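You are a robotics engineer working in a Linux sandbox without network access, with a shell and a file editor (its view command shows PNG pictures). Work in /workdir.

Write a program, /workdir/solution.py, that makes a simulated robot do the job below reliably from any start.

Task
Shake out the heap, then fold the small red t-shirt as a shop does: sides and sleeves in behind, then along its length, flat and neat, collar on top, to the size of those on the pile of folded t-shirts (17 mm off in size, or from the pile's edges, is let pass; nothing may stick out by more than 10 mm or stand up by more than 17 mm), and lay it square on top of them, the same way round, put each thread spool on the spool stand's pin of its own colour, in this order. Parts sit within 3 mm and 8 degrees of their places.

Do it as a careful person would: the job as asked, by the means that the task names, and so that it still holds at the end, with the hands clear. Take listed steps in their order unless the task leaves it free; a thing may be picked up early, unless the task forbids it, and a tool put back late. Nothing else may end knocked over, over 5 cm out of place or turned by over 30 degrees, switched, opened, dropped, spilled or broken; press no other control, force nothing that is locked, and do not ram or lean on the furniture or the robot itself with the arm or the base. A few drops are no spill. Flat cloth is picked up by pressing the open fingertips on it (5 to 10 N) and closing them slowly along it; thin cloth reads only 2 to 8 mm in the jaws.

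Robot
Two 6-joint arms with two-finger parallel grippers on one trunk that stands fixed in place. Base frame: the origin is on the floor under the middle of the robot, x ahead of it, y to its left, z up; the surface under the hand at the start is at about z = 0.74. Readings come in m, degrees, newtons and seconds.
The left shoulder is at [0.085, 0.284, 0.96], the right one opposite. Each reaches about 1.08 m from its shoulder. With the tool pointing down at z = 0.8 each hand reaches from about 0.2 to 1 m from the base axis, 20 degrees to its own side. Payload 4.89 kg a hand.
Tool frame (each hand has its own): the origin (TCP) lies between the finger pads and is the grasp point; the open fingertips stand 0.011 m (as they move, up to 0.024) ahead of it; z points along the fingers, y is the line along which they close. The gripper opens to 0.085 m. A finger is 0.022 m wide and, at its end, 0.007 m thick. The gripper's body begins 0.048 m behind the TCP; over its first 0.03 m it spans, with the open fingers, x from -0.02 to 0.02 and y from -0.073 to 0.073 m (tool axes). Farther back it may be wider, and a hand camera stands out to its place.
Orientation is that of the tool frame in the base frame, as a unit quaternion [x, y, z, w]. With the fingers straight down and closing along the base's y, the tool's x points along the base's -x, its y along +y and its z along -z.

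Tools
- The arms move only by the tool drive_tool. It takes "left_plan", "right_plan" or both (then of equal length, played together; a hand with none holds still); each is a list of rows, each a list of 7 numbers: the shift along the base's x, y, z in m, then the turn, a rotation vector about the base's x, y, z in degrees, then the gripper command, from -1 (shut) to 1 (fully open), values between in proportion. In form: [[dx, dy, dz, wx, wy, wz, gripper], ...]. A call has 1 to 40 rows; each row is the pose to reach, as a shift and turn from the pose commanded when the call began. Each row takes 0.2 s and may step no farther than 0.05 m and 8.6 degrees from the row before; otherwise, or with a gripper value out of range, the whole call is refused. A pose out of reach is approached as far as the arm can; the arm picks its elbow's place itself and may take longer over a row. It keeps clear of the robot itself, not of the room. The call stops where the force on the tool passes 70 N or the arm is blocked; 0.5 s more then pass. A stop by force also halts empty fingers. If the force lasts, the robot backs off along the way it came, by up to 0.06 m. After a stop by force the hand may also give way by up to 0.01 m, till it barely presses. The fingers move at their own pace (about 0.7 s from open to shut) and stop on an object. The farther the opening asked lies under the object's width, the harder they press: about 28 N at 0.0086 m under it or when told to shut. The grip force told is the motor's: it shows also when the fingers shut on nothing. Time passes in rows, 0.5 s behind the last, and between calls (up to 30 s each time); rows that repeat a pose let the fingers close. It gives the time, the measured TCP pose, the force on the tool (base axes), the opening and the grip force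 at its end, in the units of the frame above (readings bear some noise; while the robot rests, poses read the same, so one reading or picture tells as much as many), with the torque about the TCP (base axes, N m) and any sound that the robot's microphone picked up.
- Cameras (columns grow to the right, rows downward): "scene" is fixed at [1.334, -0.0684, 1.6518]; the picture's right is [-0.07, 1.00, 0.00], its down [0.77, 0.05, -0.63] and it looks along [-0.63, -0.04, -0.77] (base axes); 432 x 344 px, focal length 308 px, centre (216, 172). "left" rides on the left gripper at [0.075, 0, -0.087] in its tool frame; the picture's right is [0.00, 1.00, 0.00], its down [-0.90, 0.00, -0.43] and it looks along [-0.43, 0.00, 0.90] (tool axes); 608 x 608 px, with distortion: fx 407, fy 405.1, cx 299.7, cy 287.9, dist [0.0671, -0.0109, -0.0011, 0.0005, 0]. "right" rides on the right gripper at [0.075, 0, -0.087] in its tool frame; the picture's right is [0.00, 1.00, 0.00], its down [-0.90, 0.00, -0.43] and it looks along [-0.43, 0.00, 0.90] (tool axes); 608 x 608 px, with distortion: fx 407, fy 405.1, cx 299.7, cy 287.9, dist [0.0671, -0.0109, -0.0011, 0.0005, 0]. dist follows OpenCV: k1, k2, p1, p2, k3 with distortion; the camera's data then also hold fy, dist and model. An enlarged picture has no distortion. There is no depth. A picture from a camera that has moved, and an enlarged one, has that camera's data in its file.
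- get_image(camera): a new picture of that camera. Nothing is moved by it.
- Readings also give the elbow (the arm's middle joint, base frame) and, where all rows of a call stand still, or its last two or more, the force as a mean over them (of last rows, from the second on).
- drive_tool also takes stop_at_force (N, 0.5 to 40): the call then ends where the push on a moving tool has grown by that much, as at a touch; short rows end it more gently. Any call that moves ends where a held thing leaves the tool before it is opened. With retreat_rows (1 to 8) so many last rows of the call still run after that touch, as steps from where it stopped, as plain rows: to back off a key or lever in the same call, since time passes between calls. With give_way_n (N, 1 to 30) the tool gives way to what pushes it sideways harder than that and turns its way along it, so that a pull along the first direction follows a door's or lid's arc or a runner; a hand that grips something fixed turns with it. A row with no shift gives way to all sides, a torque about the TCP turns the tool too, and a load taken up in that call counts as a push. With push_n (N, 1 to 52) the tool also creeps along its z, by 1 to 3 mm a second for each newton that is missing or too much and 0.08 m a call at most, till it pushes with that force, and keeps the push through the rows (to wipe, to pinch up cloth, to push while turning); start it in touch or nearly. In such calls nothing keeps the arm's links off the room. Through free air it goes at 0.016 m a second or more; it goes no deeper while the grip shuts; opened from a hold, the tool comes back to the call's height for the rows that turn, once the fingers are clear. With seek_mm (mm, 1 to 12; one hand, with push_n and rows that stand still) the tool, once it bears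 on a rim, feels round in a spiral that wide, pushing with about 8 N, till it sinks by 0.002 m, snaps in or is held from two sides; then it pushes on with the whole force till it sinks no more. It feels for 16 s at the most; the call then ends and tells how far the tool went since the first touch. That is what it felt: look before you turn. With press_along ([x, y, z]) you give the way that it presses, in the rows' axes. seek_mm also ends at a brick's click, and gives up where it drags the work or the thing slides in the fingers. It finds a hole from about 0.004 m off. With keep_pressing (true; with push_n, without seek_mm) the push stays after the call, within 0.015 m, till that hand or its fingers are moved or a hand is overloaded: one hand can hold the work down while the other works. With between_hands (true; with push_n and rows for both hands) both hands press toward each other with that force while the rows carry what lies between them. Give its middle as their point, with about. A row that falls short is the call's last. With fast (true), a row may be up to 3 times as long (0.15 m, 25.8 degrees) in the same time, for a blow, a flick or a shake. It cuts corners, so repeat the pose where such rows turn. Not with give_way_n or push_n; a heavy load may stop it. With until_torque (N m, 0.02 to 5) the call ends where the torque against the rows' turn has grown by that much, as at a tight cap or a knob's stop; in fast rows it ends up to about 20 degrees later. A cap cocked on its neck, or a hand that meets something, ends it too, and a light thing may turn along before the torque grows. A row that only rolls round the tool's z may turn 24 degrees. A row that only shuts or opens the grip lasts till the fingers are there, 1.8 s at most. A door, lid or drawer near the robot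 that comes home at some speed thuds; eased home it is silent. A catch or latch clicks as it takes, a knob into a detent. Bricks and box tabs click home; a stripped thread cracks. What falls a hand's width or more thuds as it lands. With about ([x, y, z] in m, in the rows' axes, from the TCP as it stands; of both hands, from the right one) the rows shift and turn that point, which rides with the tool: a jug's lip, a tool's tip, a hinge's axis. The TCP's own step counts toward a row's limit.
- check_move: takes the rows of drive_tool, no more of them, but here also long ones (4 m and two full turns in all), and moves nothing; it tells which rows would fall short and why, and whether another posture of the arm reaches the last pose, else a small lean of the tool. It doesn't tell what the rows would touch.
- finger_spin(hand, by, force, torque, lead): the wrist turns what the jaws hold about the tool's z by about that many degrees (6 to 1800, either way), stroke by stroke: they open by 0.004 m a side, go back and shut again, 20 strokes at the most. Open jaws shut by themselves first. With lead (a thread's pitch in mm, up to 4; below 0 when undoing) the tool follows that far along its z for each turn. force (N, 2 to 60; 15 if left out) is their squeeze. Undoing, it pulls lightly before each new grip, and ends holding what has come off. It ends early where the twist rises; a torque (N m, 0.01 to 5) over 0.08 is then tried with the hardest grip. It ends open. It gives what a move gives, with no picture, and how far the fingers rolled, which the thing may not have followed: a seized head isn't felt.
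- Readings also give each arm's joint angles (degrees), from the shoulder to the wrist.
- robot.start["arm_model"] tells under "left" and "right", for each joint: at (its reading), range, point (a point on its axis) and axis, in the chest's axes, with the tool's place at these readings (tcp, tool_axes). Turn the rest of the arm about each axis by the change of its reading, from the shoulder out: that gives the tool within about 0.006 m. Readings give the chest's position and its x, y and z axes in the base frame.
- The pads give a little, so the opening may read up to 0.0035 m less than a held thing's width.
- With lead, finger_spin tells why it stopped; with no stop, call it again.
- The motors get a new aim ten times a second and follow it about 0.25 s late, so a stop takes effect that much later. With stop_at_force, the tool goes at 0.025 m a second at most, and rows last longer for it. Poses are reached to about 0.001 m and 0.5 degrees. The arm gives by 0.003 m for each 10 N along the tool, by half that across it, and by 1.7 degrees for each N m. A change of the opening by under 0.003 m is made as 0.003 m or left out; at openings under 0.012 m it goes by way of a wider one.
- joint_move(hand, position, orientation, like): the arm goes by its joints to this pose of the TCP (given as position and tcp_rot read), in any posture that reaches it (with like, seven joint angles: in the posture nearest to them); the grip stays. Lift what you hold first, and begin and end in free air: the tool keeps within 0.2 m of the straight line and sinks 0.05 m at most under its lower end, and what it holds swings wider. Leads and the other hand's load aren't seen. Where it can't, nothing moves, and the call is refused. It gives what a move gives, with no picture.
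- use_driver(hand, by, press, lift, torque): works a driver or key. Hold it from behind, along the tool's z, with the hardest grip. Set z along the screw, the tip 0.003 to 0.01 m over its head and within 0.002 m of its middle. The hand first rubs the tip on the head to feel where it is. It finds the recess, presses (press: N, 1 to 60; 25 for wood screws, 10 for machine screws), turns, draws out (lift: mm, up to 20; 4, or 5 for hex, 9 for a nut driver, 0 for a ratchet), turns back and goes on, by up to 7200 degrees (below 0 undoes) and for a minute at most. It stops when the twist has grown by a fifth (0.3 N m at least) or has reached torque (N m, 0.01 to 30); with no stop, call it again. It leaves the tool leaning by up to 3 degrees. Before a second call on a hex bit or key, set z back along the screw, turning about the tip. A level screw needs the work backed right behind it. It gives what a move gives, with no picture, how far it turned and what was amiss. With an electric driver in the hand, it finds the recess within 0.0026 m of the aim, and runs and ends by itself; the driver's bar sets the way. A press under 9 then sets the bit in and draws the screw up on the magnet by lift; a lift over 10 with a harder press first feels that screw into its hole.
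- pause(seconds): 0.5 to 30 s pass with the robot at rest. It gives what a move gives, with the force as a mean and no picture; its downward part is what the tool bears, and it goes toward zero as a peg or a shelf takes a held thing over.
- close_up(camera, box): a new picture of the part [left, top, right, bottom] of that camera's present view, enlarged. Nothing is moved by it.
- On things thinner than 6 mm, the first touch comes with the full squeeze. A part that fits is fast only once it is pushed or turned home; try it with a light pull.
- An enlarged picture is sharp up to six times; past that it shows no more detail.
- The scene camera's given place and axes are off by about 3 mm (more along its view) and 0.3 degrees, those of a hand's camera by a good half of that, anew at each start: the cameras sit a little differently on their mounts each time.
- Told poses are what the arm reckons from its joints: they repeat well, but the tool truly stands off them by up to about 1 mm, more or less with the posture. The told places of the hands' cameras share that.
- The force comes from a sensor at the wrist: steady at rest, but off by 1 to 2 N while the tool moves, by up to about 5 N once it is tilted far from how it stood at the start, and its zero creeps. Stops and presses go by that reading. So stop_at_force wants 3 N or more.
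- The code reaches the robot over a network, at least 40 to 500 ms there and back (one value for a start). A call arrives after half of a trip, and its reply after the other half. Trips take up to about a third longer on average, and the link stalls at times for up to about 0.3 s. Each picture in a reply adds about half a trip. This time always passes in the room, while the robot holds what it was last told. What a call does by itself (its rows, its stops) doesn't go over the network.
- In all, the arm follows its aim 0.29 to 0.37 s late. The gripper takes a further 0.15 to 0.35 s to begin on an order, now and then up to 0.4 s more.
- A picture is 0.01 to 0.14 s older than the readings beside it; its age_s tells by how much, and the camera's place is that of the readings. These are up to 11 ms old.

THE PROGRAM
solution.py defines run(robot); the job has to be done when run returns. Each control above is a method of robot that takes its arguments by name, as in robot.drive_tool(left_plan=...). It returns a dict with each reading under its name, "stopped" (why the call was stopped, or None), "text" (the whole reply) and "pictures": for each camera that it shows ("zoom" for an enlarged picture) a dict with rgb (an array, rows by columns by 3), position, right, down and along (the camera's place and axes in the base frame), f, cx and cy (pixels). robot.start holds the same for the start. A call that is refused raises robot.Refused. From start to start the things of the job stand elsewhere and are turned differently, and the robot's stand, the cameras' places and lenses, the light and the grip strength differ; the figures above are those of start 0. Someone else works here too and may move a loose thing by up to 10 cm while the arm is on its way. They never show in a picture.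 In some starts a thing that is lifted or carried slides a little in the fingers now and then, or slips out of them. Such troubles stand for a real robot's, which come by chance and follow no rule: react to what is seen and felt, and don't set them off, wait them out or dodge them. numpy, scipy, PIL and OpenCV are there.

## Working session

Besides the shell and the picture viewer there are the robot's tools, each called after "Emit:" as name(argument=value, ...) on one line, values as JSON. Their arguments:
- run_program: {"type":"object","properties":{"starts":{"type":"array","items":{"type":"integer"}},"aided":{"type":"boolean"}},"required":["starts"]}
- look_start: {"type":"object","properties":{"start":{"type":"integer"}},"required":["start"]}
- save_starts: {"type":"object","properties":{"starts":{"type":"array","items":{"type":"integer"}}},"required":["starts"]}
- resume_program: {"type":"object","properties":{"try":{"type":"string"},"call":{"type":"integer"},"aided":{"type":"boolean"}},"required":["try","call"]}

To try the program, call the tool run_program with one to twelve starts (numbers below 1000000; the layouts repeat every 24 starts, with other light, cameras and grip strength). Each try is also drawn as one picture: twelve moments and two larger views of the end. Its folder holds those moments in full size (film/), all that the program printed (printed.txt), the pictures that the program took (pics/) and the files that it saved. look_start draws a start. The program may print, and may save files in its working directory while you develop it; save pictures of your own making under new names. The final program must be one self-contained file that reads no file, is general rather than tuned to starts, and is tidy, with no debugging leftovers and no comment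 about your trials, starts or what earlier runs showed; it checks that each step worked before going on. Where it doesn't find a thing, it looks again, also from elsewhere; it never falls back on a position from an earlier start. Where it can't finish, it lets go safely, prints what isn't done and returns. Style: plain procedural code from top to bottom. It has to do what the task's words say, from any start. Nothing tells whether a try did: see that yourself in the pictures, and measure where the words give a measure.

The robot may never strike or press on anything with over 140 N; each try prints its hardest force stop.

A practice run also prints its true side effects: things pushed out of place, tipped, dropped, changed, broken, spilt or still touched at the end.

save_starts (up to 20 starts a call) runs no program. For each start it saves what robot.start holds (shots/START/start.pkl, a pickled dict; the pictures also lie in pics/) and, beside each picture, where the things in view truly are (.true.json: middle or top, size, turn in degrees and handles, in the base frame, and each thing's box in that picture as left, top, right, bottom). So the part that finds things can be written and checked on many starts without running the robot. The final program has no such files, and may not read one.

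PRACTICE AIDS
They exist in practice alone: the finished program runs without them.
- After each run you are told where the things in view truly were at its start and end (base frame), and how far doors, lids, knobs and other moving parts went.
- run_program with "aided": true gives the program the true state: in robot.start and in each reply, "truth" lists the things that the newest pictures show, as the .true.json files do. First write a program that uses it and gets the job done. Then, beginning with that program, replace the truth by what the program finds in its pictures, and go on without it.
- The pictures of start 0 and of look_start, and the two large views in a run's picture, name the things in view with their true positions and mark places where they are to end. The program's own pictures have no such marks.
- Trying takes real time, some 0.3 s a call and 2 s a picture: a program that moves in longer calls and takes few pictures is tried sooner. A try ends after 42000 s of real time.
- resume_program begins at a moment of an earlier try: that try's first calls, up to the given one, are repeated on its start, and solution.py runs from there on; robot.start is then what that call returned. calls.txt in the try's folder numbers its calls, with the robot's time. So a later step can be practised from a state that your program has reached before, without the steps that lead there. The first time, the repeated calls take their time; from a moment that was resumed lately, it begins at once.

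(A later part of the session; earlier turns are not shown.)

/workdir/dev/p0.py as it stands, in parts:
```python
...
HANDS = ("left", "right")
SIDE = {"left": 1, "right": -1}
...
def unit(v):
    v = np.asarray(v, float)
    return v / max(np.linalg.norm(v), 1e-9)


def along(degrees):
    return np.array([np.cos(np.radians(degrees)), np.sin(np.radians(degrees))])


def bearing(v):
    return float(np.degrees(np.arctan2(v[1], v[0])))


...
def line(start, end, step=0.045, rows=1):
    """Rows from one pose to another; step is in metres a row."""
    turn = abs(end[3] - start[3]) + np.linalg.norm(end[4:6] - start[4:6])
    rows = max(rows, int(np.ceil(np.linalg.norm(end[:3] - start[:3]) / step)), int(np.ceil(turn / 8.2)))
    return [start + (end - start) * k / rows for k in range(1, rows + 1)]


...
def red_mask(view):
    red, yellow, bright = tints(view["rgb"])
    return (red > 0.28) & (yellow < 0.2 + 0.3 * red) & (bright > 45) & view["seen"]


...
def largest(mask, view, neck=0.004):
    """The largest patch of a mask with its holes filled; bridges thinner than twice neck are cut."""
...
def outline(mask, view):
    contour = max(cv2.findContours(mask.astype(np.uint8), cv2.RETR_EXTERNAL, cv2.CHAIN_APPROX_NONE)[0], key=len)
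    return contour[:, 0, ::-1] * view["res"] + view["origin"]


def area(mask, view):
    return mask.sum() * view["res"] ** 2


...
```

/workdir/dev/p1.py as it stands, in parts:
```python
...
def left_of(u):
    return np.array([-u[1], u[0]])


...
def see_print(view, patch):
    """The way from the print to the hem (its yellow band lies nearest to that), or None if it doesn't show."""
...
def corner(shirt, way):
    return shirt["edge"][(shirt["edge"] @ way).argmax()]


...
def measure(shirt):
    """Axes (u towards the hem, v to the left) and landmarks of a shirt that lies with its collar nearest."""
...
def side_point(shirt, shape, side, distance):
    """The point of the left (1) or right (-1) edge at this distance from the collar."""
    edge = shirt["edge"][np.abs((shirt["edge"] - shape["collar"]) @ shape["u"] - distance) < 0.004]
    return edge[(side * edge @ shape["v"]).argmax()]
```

View /workdir/view/m.png

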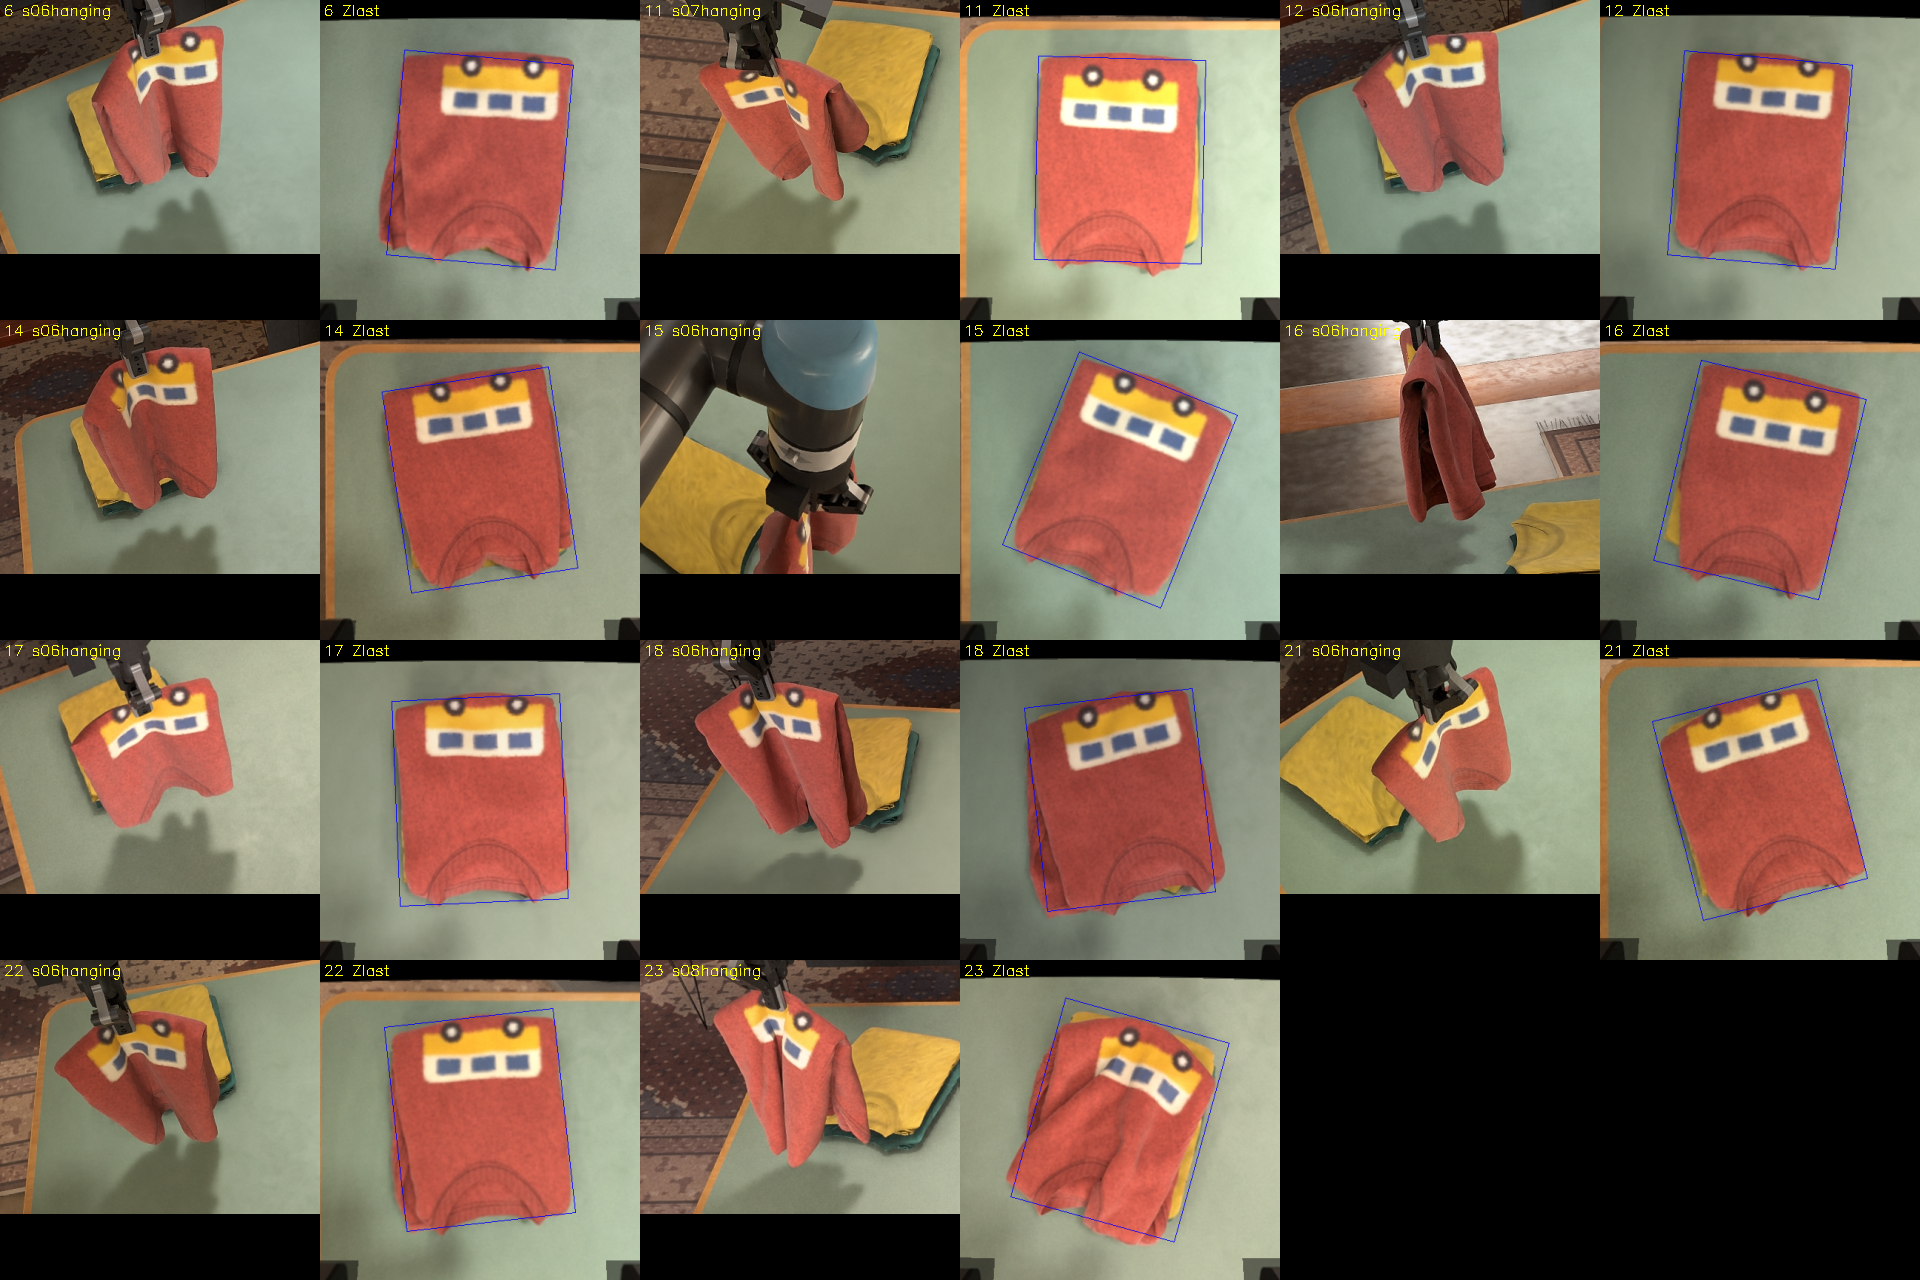

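```bash
cd /workdir; cat > dev/t15.py <<'E'
import glob,re,sys
exec(open('dev/p0.py').read()); exec(open('dev/p1.py').read())
def load(f):
    rgb=cv2.imread(f)[...,::-1].copy()
    n=rgb.shape[0]
    xy=np.stack(np.meshgrid(np.arange(n)*.001,np.arange(n)*.001,indexing='ij'),-1)
    v={"rgb":rgb,"seen":rgb.max(-1)>0,"xy":xy,"origin":np.zeros(2),"res":.001}
    m=largest(red_mask(v),v,0.002)
    v.update(mask=m,edge=outline(m,v),points=xy[m],area=area(m,v))
    return v
if __name__=="__main__":
  for d in sorted(glob.glob('runs/%s_*'%sys.argv[1]),key=lambda d:int(re.findall(r'\d+',d)[-1])):
    out=[]
    for tag,st in (("7spots1",(0.22,0.32,0.42)),("8one",(0.22,0.32,0.42)),("7spots-1",(0.22,0.32,0.42)),("Astrip",(0.05,0.12,0.22,0.32,0.42))):
        fs=glob.glob(d+'/k_%s.png'%tag)
        if not fs: continue
        s=load(fs[0]); sh=measure(s)
        try: out.append([int(round((side_point(s,sh,1,a)-side_point(s,sh,-1,a))@sh["v"]*1000)) for a in st])
        except Exception as e: out.append(None)
    print(d[5:],out)
E
python3 dev/t15.py 021; python3 dev/t15.py 013; python3 dev/grid.py 021 "Astrip" 6 320 0.75
```

```text
021_start6 [[327, 325, 323], [235, 234, 233], [244, 244, 241], [176, 180, 183, 183, 181]]
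021_start11 [[322, 323, 323], [241, 243, 243], [248, 249, 249], [158, 165, 172, 175, 176]]
021_start12 [[325, 322, 324], [237, 241, 238], [245, 246, 246], [171, 177, 177, 178, 174]]
021_start14 [[321, 321, 321], [242, 244, 241], [247, 248, 243], [175, 178, 177, 177, 170]]
021_start15 [[328, 328, 327], [247, 248, 247], [256, 258, 252], [169, 172, 173, 175, 168]]
021_start16 [[324, 324, 322], [243, 244, 242], [246, 246, 247], [159, 168, 174, 175, 172]]
021_start17 [[328, 327, 326], [238, 236, 231], [245, 242, 233], [177, 179, 176, 177, 169]]
021_start18 [[326, 325, 325], [236, 239, 238], [244, 246, 248], [174, 178, 179, 177, 174]]
021_start19 [[325, 328, 328], [241, 239, 236]]
021_start21 [[327, 324, 325], [245, 245, 242], [249, 249, 245], [175, 178, 179, 180, 175]]
021_start22 [[326, 323, 323], [236, 234, 235], [246, 241, 242], [171, 177, 182, 183, 185]]
021_start23 [[327, 329, 324], [242, 240, 234], [247, 245, 241], [180, 185, 187, 185, 183]]
013_start0 []
013_start1 [[328, 327, 326], [251, 251, 247], [258, 258, 256], [174, 179, 182, 184, 184]]
013_start2 [[329, 329, 334], [246, 247, 244], [251, 249, 246], [179, 187, 187, 185, 181]]
013_start3 []
013_start4 [[322, 322, 320], [250, 250, 245], [256, 252, 250], [172, 176, 178, 178, 179]]
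013_start5 [[323, 324, 323], [234, 234, 217], [240, 239, 227], [165, 170, 171, 174, 170]]
013_start7 [[325, 327, 327], [245, 246, 239], [248, 247, 241], [178, 180, 177, 177, 177]]
013_start8 []
013_start9 [[327, 328, 328], [240, 239, 236], [249, 246, 243], [173, 173, 176, 177, 179]]
013_start10 [[327, 327, 331], [246, 247, 244], [252, 251, 248], [173, 175, 177, 179, 179]]
013_start13 [[326, 327, 323], [254, 255, 249], [260, 262, 256], [175, 179, 179, 179, 175]]
013_start20 [[327, 328, 330], [246, 246, 241], [253, 249, 245], [168, 175, 176, 176, 176]]
```

View /workdir/view/m.png

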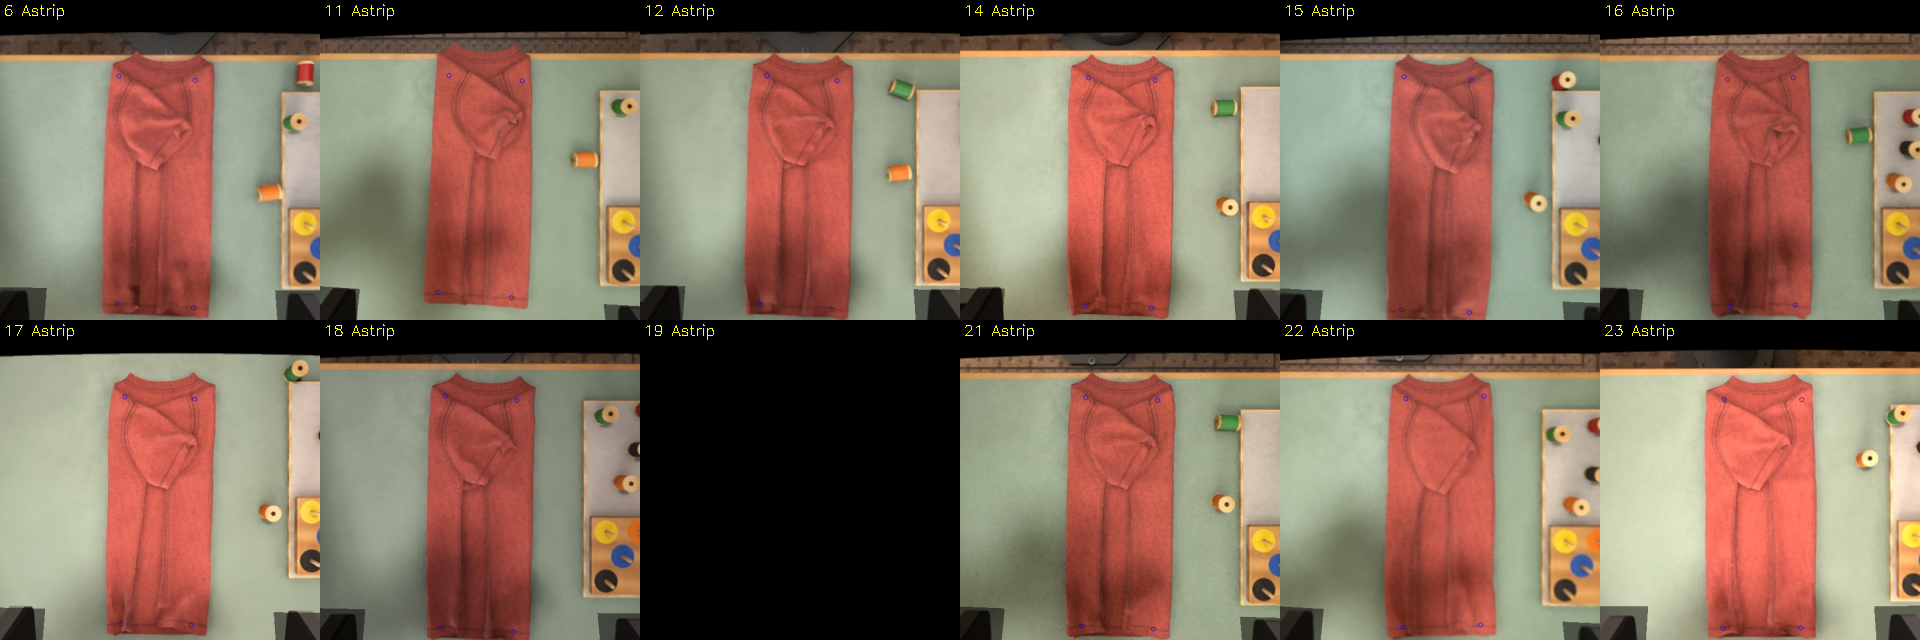

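```bash
cd /workdir; for s in 6 11 12 14 15 16 17 18 21 22; do echo -n "$s "; grep -E "^(RESULT|TRUE)" runs/021_start$s/log.txt | tail -2 | paste - - | cut -c1-250; done; ls shots | head -30; python3 - <<'E'
import json,glob
for f in sorted(glob.glob('shots/*/pics/*scene.true.json'))[:24:4]:
    t=json.load(open(f))
    t=t if isinstance(t,list) else t.get('things',t)
    for x in t:
        if 'folded' in x['name']: print(f[:10],{k:v for k,v in x.items() if k!='box'})
E
```

```text
6 RESULT off [-3.6 -4.2 -2.6] size [233. 192.] over [3, 9, 1, 12] creases 102 print 0.0068	TRUE top 31 neck (93, 15) corners [(-108, 89), (-100, -88), (101, -92), (101, 80)] hem [(85, 20), (101, -92)]
11 RESULT off [ 3.2 -4.7 -0.7] size [235. 169.] over [13, 6, -8, 0] creases 0 print 0.0069	TRUE top 31 neck (114, -10) corners [(-106, -87), (-102, 80), (111, -80), (116, 68)] hem [(68, 15), (85, -28)]
12 RESULT off [-0.9 -0.8 -4.1] size [225. 183.] over [3, 2, -1, -1] creases 7 print 0.0062	TRUE top 31 neck (99, 3) corners [(-109, -83), (-104, 87), (97, -77), (103, 83)] hem [(107, 63), (96, -29)]
14 RESULT off [-0.7 -0.3  2.9] size [228. 180.] over [3, 7, 0, 3] creases 6 print 0.0065	TRUE top 31 neck (87, -6) corners [(-113, 83), (-106, -90), (85, 85), (102, -70)] hem [(90, 41), (93, -34)]
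15 RESULT off [1.  4.8 4.3] size [232. 181.] over [4, 5, -2, -3] creases 0 print 0.0071	TRUE top 31 neck (104, -9) corners [(-103, -85), (-98, 87), (100, 77), (107, -78)] hem [(99, 34), (97, -29)]
16 RESULT off [1.  3.5 4.6] size [235. 178.] over [9, 7, 2, -3] creases 0 print 0.0072	TRUE top 32 neck (107, 8) corners [(-113, 82), (-102, -87), (99, 86), (112, -60)] hem [(85, 55), (78, -40)]
17 RESULT off [ 0.6  2.2 -1.6] size [222. 183.] over [1, 1, 3, -2] creases 0 print 0.0065	TRUE top 35 neck (99, 2) corners [(-105, 80), (-99, -84), (97, 91), (98, -78)] hem [(93, 19), (88, -35)]
18 RESULT off [ 3.8  4.7 -5.7] size [239. 208.] over [11, 6, 12, 14] creases 200 print 0.0064	TRUE top 30 neck (103, 27) corners [(-107, 81), (-84, -90), (96, 102), (121, -94)] hem [(102, 96), (116, -85)]
21 RESULT off [ 6.2 -0.1 -0.2] size [223. 181.] over [8, -4, 0, 0] creases 0 print 0.0055	TRUE top 32 neck (104, 7) corners [(-103, 82), (-90, -87), (99, 88), (105, -70)] hem [(102, 43), (118, -30)]
22 RESULT off [ 4.7 -0.1 -7.3] size [234. 194.] over [7, 3, 1, 9] creases 125 print 0.0067	TRUE top 31 neck (104, -2) corners [(-103, -80), (-97, 90), (101, 83), (117, -90)] hem [(105, 54), (110, -88)]
0
1
10
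11
12
13
14
15
16
17
18
19
2
20
21
22
23
3
4
5
6
7
8
9
shots/12/p {'name': 'folded t-shirt', 'centre': [0.627, -0.501, 0.771], 'size': [0.189, 0.229, 0.021], 'yaw': -96.0, 'tilt': 0, 'foot_top_z': [0.761, 0.782]}
shots/12/p {'name': 'folded t-shirt', 'centre': [0.637, -0.504, 0.75], 'size': [0.189, 0.229, 0.021], 'yaw': -98.0, 'tilt': 0, 'foot_top_z': [0.738, 0.762]}
shots/16/p {'name': 'folded t-shirt', 'centre': [0.646, -0.43, 0.771], 'size': [0.189, 0.229, 0.021], 'yaw': -106.0, 'tilt': 0, 'foot_top_z': [0.761, 0.782]}
shots/16/p {'name': 'folded t-shirt', 'centre': [0.656, -0.429, 0.75], 'size': [0.189, 0.229, 0.021], 'yaw': -108.0, 'tilt': 0, 'foot_top_z': [0.738, 0.762]}
shots/23/p {'name': 'folded t-shirt', 'centre': [0.51, -0.337, 0.771], 'size': [0.189, 0.229, 0.021], 'yaw': -107.0, 'tilt': 0, 'foot_top_z': [0.761, 0.782]}
```

```bash
cd /workdir; nproc; for d in runs/021_* runs/022_*; do echo $d $(grep -o "real=[0-9]*" $d/log.txt | cut -d= -f2 | paste -sd+ | bc) $(grep -c "^#" $d/log.txt) $(stat -c %y $d/log.txt | cut -c12-19); done; grep "^#" runs/021_start14/log.txt | awk '{print $1,$2,$3,$4,$5}' | head -105 | paste - - - - | column -t | cut -c1-220
```

```text
2
runs/021_start11 242 01:34:34
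runs/021_start12 286 01:34:51
runs/021_start14 227 01:30:39
runs/021_start15 227 01:32:35
runs/021_start16 243 01:36:17
runs/021_start17 211 01:31:00
runs/021_start18 235 01:32:32
runs/021_start19 319 03:26:26
runs/021_start21 272 01:33:56
runs/021_start22 239 01:32:58
runs/021_start23 359 03:33:41
runs/021_start6 264 01:34:56
runs/022_start23 17 04:21:09bash: bc: command not found
bash: bc: command not found
bash: bc: command not found
bash: bc: command not found
bash: bc: command not found
bash: bc: command not found
bash: bc: command not found
bash: bc: command not found
bash: bc: command not found
bash: bc: command not found
bash: bc: command not found
bash: bc: command not found
bash: bc: command not found
bash: column: command not found
```

```bash
cd /workdir; for d in runs/021_* runs/022_*; do echo $d $(grep -o "real=[0-9]*" $d/log.txt | cut -d= -f2 | awk '{s+=$1} END{print s}') $(stat -c %y $d/k_s01*.png | cut -c12-19); done; grep "^#" runs/021_start14/log.txt | awk '{print $1,$3,$4}' | head -100 | paste - - - - - - - - | tr '\t' '|'
```

```text
runs/021_start11 3938 00:32:40
runs/021_start12 3994 00:31:43
runs/021_start14 3747 00:31:52
runs/021_start15 3818 00:33:43
runs/021_start16 4031 00:32:52
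runs/021_start17 3730 00:33:13
runs/021_start18 3864 00:32:27
runs/021_start19 10688 00:31:49
runs/021_start21 3942 00:33:27
runs/021_start22 3883 00:32:11
runs/021_start23 11094 00:32:32
runs/021_start6 3966 00:32:24
runs/022_start23 258 04:21:08
#1 t=None real=1|#2 t=2.3 real=2|#3 t=4.2 real=1|#4 t=None real=1|#5 t=8.2 real=4|#6 t=None real=1|#7 t=14.6 real=6|#8 t=None real=1
#9 t=18.6 real=4|#10 t=None real=1|#11 t=21.2 real=2|#12 t=None real=2|#13 t=23.4 real=2|#14 t=25.5 real=23|#15 t=27.4 real=44|#16 t=30.1 real=79
#17 t=32.6 real=43|#18 t=34.4 real=2|#19 t=None real=1|#20 t=38.9 real=5|#21 t=41.0 real=24|#22 t=42.9 real=70|#23 t=46.7 real=133|#24 t=50.8 real=113
#25 t=52.9 real=57|#26 t=56.7 real=120|#27 t=59.2 real=71|#28 t=62.8 real=8|#29 t=None real=1|#30 t=67.6 real=4|#31 t=69.8 real=26|#32 t=76.7 real=246
#33 t=80.7 real=125|#34 t=83.0 real=57|#35 t=85.7 real=84|#36 t=87.7 real=48|#37 t=92.1 real=3|#38 t=None real=2|#39 t=96.2 real=3|#40 t=98.0 real=28
#41 t=104.8 real=198|#42 t=109.4 real=96|#43 t=111.8 real=32|#44 t=115.6 real=3|#45 t=None real=1|#46 t=118.9 real=2|#47 t=120.0 real=1|#48 t=121.9 real=15
#49 t=128.5 real=134|#50 t=130.5 real=38|#51 t=132.7 real=30|#52 t=134.3 real=24|#53 t=136.7 real=45|#54 t=139.4 real=52|#55 t=141.5 real=26|#56 t=144.2 real=2
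#57 t=147.0 real=2|#58 t=None real=1|#59 t=151.4 real=3|#60 t=153.3 real=15|#61 t=164.2 real=213|#62 t=166.0 real=33|#63 t=168.2 real=30|#64 t=171.1 real=2
#65 t=None real=1|#66 t=175.2 real=3|#67 t=176.3 real=1|#68 t=178.2 real=12|#69 t=180.6 real=38|#70 t=183.4 real=38|#71 t=185.5 real=27|#72 t=187.2 real=24
#73 t=193.8 real=123|#74 t=196.5 real=43|#75 t=198.6 real=23|#76 t=201.3 real=3|#77 t=204.0 real=3|#78 t=None real=1|#79 t=208.8 real=3|#80 t=210.6 real=12
#81 t=212.6 real=37|#82 t=218.1 real=111|#83 t=220.2 real=41|#84 t=224.3 real=5|#85 t=None real=1|#86 t=227.8 real=2|#87 t=None real=1|#88 t=232.1 real=3
#89 t=None real=1|#90 t=236.9 real=4|#91 t=238.8 real=13|#92 t=240.7 real=43|#93 t=245.7 real=121|#94 t=None real=5|#95 t=249.5 real=89|#96 t=251.9 real=44
#97 t=255.8 real=3|#98 t=None real=1|#99 t=265.1 real=73|#100 t=273.9 real=93||||
```

```bash
cd /workdir; python3 dev/grid.py 021 "7spots1,8one,7spots-1" 6 320 0.8 6,18,22,23,15,21; grep -h -E "^(shape|shift)" runs/021_start{6,15,18,21,22,23}/log.txt | cut -c1-170
```

```text
shape left [0.4445 0.3245 3.5438 2.1208 0.1491] collar [-0.026 -0.024] cuff {'left': [0.107, 0.248], 'right': [0.134, -0.225]}
shift 0.11249999999999999 0.1275
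shape right [ 0.441   0.2435 -1.2727 -4.3163  0.1101] collar [-0.029  0.076] cuff {'left': [0.018, 0.12], 'right': [0.107, -0.21]}
shape left [ 0.4468  0.3274 -2.0877 -1.7048  0.152 ] collar [-0.024  0.017] cuff {'left': [0.119, 0.228], 'right': [0.112, -0.256]}
shift 0.11583426732172326 0.11183426732172326
shape right [ 0.4493  0.2579 -1.3632 -2.7454  0.1163] collar [-0.026  0.096] cuff {'left': [0.03, 0.125], 'right': [0.112, -0.218]}
shape left [0.4445 0.325  1.8907 2.1521 0.1496] collar [-0.007 -0.017] cuff {'left': [0.087, 0.226], 'right': [0.136, -0.236]}
shift 0.11349999999999999 0.1265
shape right [ 0.4469  0.2468 -0.5406 -2.0822  0.1119] collar [-0.012  0.075] cuff {'left': [0.023, 0.123], 'right': [0.113, -0.209]}
shape left [0.4424 0.3245 0.3018 0.3562 0.1507] collar [-0.027 -0.003] cuff {'left': [0.104, 0.244], 'right': [0.11, -0.253]}
shift 0.11699999999999999 0.123
shape right [ 0.4431  0.2483 -0.4279 -1.548   0.1123] collar [-0.027  0.087] cuff {'left': [0.027, 0.122], 'right': [0.112, -0.214]}
shape left [ 0.4397  0.324  -0.4312 -2.0168  0.1479] collar [-0.026  0.004] cuff {'left': [0.103, 0.225], 'right': [0.132, -0.23]}
shift 0.1215 0.1185
shape right [ 0.4408  0.2419  1.2225 -1.1692  0.1106] collar [-0.024  0.085] cuff {'left': [0.029, 0.122], 'right': [0.115, -0.213]}
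shape left [0.4418 0.3276 4.8401 4.7378 0.1498] collar [-0.054 -0.032] cuff {'left': [0.106, 0.249], 'right': [0.122, -0.23]}
shift 0.10999999999999999 0.13
shape right [0.4437 0.2455 0.7539 0.3848 0.1114] collar [-0.059  0.072] cuff {'left': [0.028, 0.121], 'right': [0.113, -0.213]}
```

View /workdir/view/m.png

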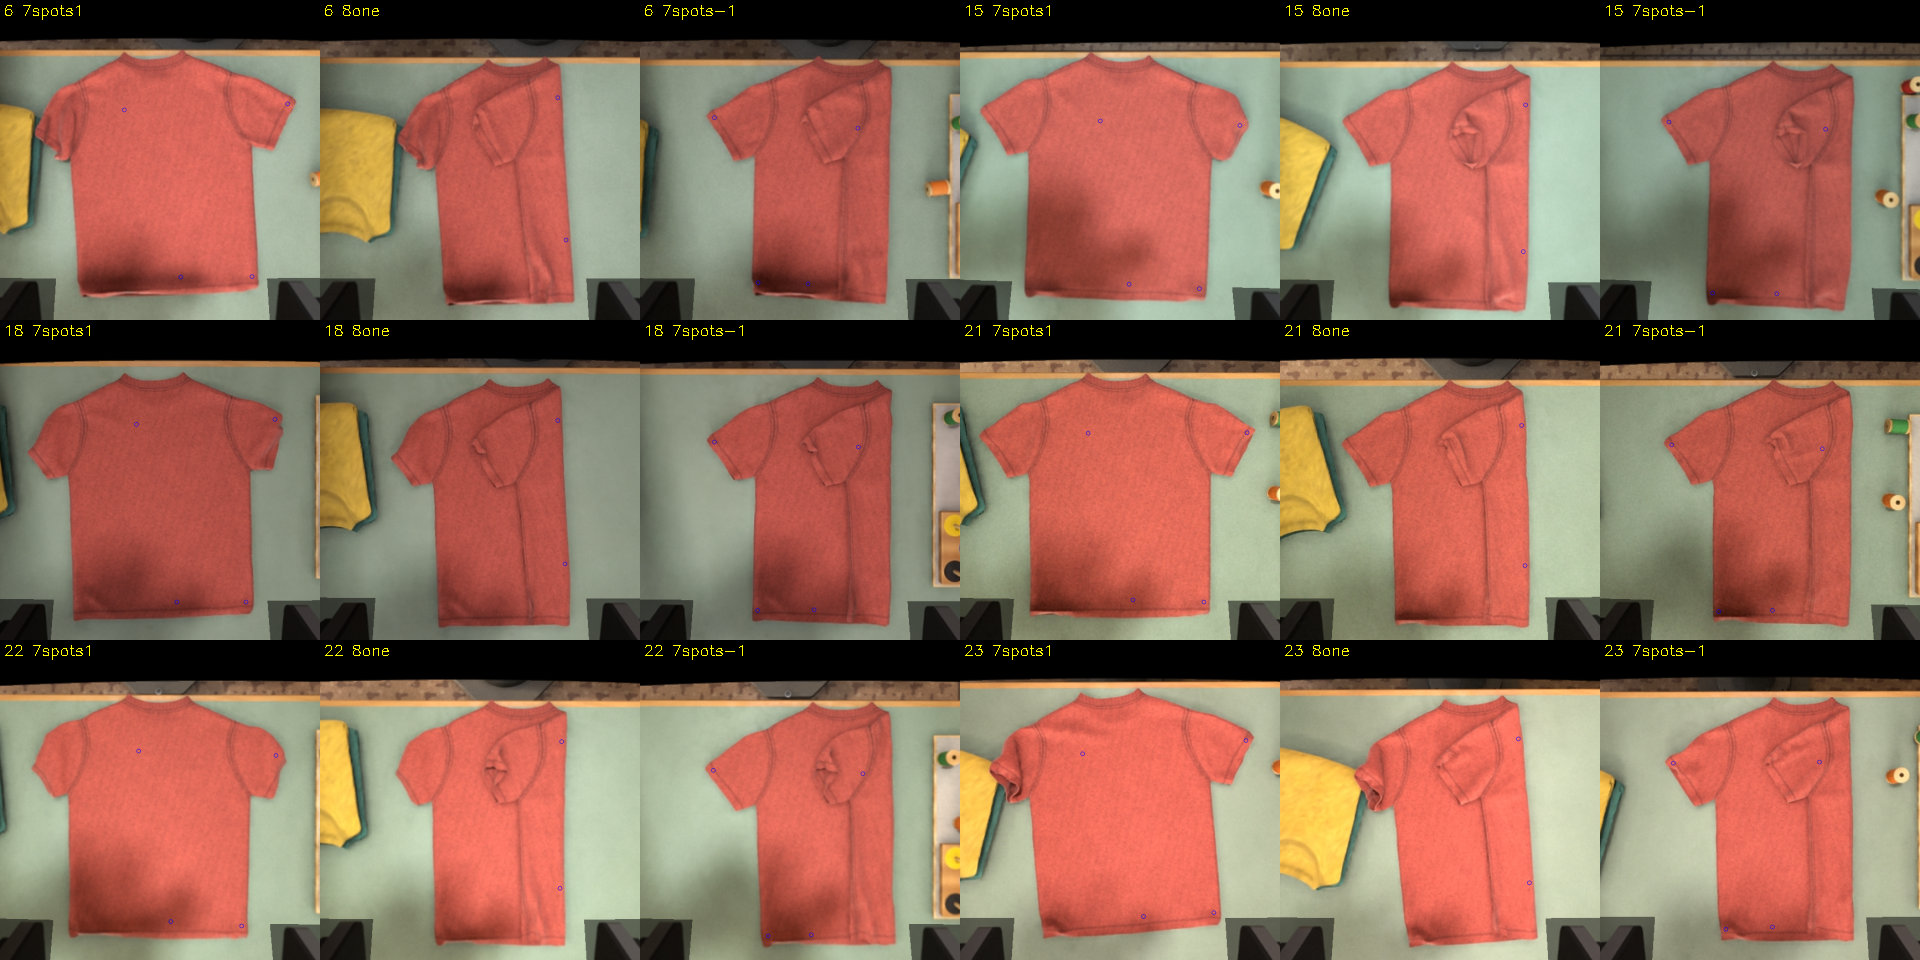

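```bash
cd /workdir; cp dev/p2.py dev/old4_p2.py; cp dev/p1.py dev/old4_p1.py; cat > dev/t16.py <<'E'
import sys; sys.argv=sys.argv[:1]+sys.argv[1:]
src=open('dev/t15.py').read().split('if __name__')[0]; exec(src)
def ends_of(shirt, way):
    return {hand: corner(shirt, way + SIDE[hand] * left_of(way)) for hand in HANDS}
def find_hem(shirt):
    found=[]
    for degrees in range(0,360,15):
        corners=ends_of(shirt,along(degrees))
        v=unit(corners["left"]-corners["right"]); way=-left_of(v)
        edge=shirt["edge"]-(corners["left"]+corners["right"])/2
        edge=edge[edge@way>-0.13]
        misfit=np.percentile(np.abs(np.maximum(edge@way,np.abs(edge@v)-0.16)),90)
        if shirt["print"] is None or shirt["print"]@way>0.7:
            found.append((misfit,way,corners))
    return min(found,key=lambda f:f[0],default=(1,None,None))
ims=[]
for f in sorted(glob.glob('runs/021_*/k_s*.png')+glob.glob('runs/013_*/k_*.png')):
    if not re.search('shake|hem|flat',f): continue
    s=load(f); s["print"]=see_print(s,largest(s["mask"]&~red_mask(s),s,0.002))
    m,way,c=find_hem(s)
    name=f.split('/')[1][2:].replace('_start',':')+' '+f.split('k_')[-1][:-4]
    if re.search('s0[123]',f):
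        if 's02' in f: print(name,round(m*1000),round(bearing(way)),round(s["area"],3))
        continue
    im=s["rgb"][...,::-1].copy()
    if c:
        cv2.line(im,tuple((c["left"][::-1]*1000).astype(int)),tuple((c["right"][::-1]*1000).astype(int)),(0,255,0) if m<0.014 else (255,0,0),8)
    im=cv2.resize(im[100:680,70:650],(190,190),interpolation=cv2.INTER_AREA)
    cv2.putText(im,name[:10]+' m%d'%(m*1000),(3,15),0,0.5,(0,255,255),1); ims.append(im)
print(len(ims)); ims=ims[:80]
while len(ims)%10: ims.append(ims[0]*0)
cv2.imwrite('view/m.png',np.vstack([np.hstack(ims[i:i+10]) for i in range(0,len(ims),10)]))
E
python3 dev/t16.py
```

```text
3:1 s02hem 6 -1 0.095
3:10 s02hem 10 -1 0.093
3:13 s02hem 6 2 0.101
3:2 s02hem 7 -1 0.106
3:20 s02hem 6 -2 0.099
3:4 s02hem 8 0 0.101
3:5 s02hem 6 -2 0.099
3:7 s02hem 8 0 0.1
3:9 s02hem 8 1 0.098
1:11 s02hem 5 0 0.099
1:12 s02hem 2 0 0.093
1:14 s02hem 3 0 0.099
1:15 s02hem 6 1 0.096
1:16 s02hem 10 1 0.089
1:17 s02hem 5 -1 0.098
1:18 s02hem 4 -1 0.1
1:19 s02hem 7 -2 0.099
1:21 s02hem 5 2 0.097
1:22 s02hem 5 -1 0.1
1:23 s02hem 7 -1 0.097
1:6 s02hem 6 -1 0.096
94
```

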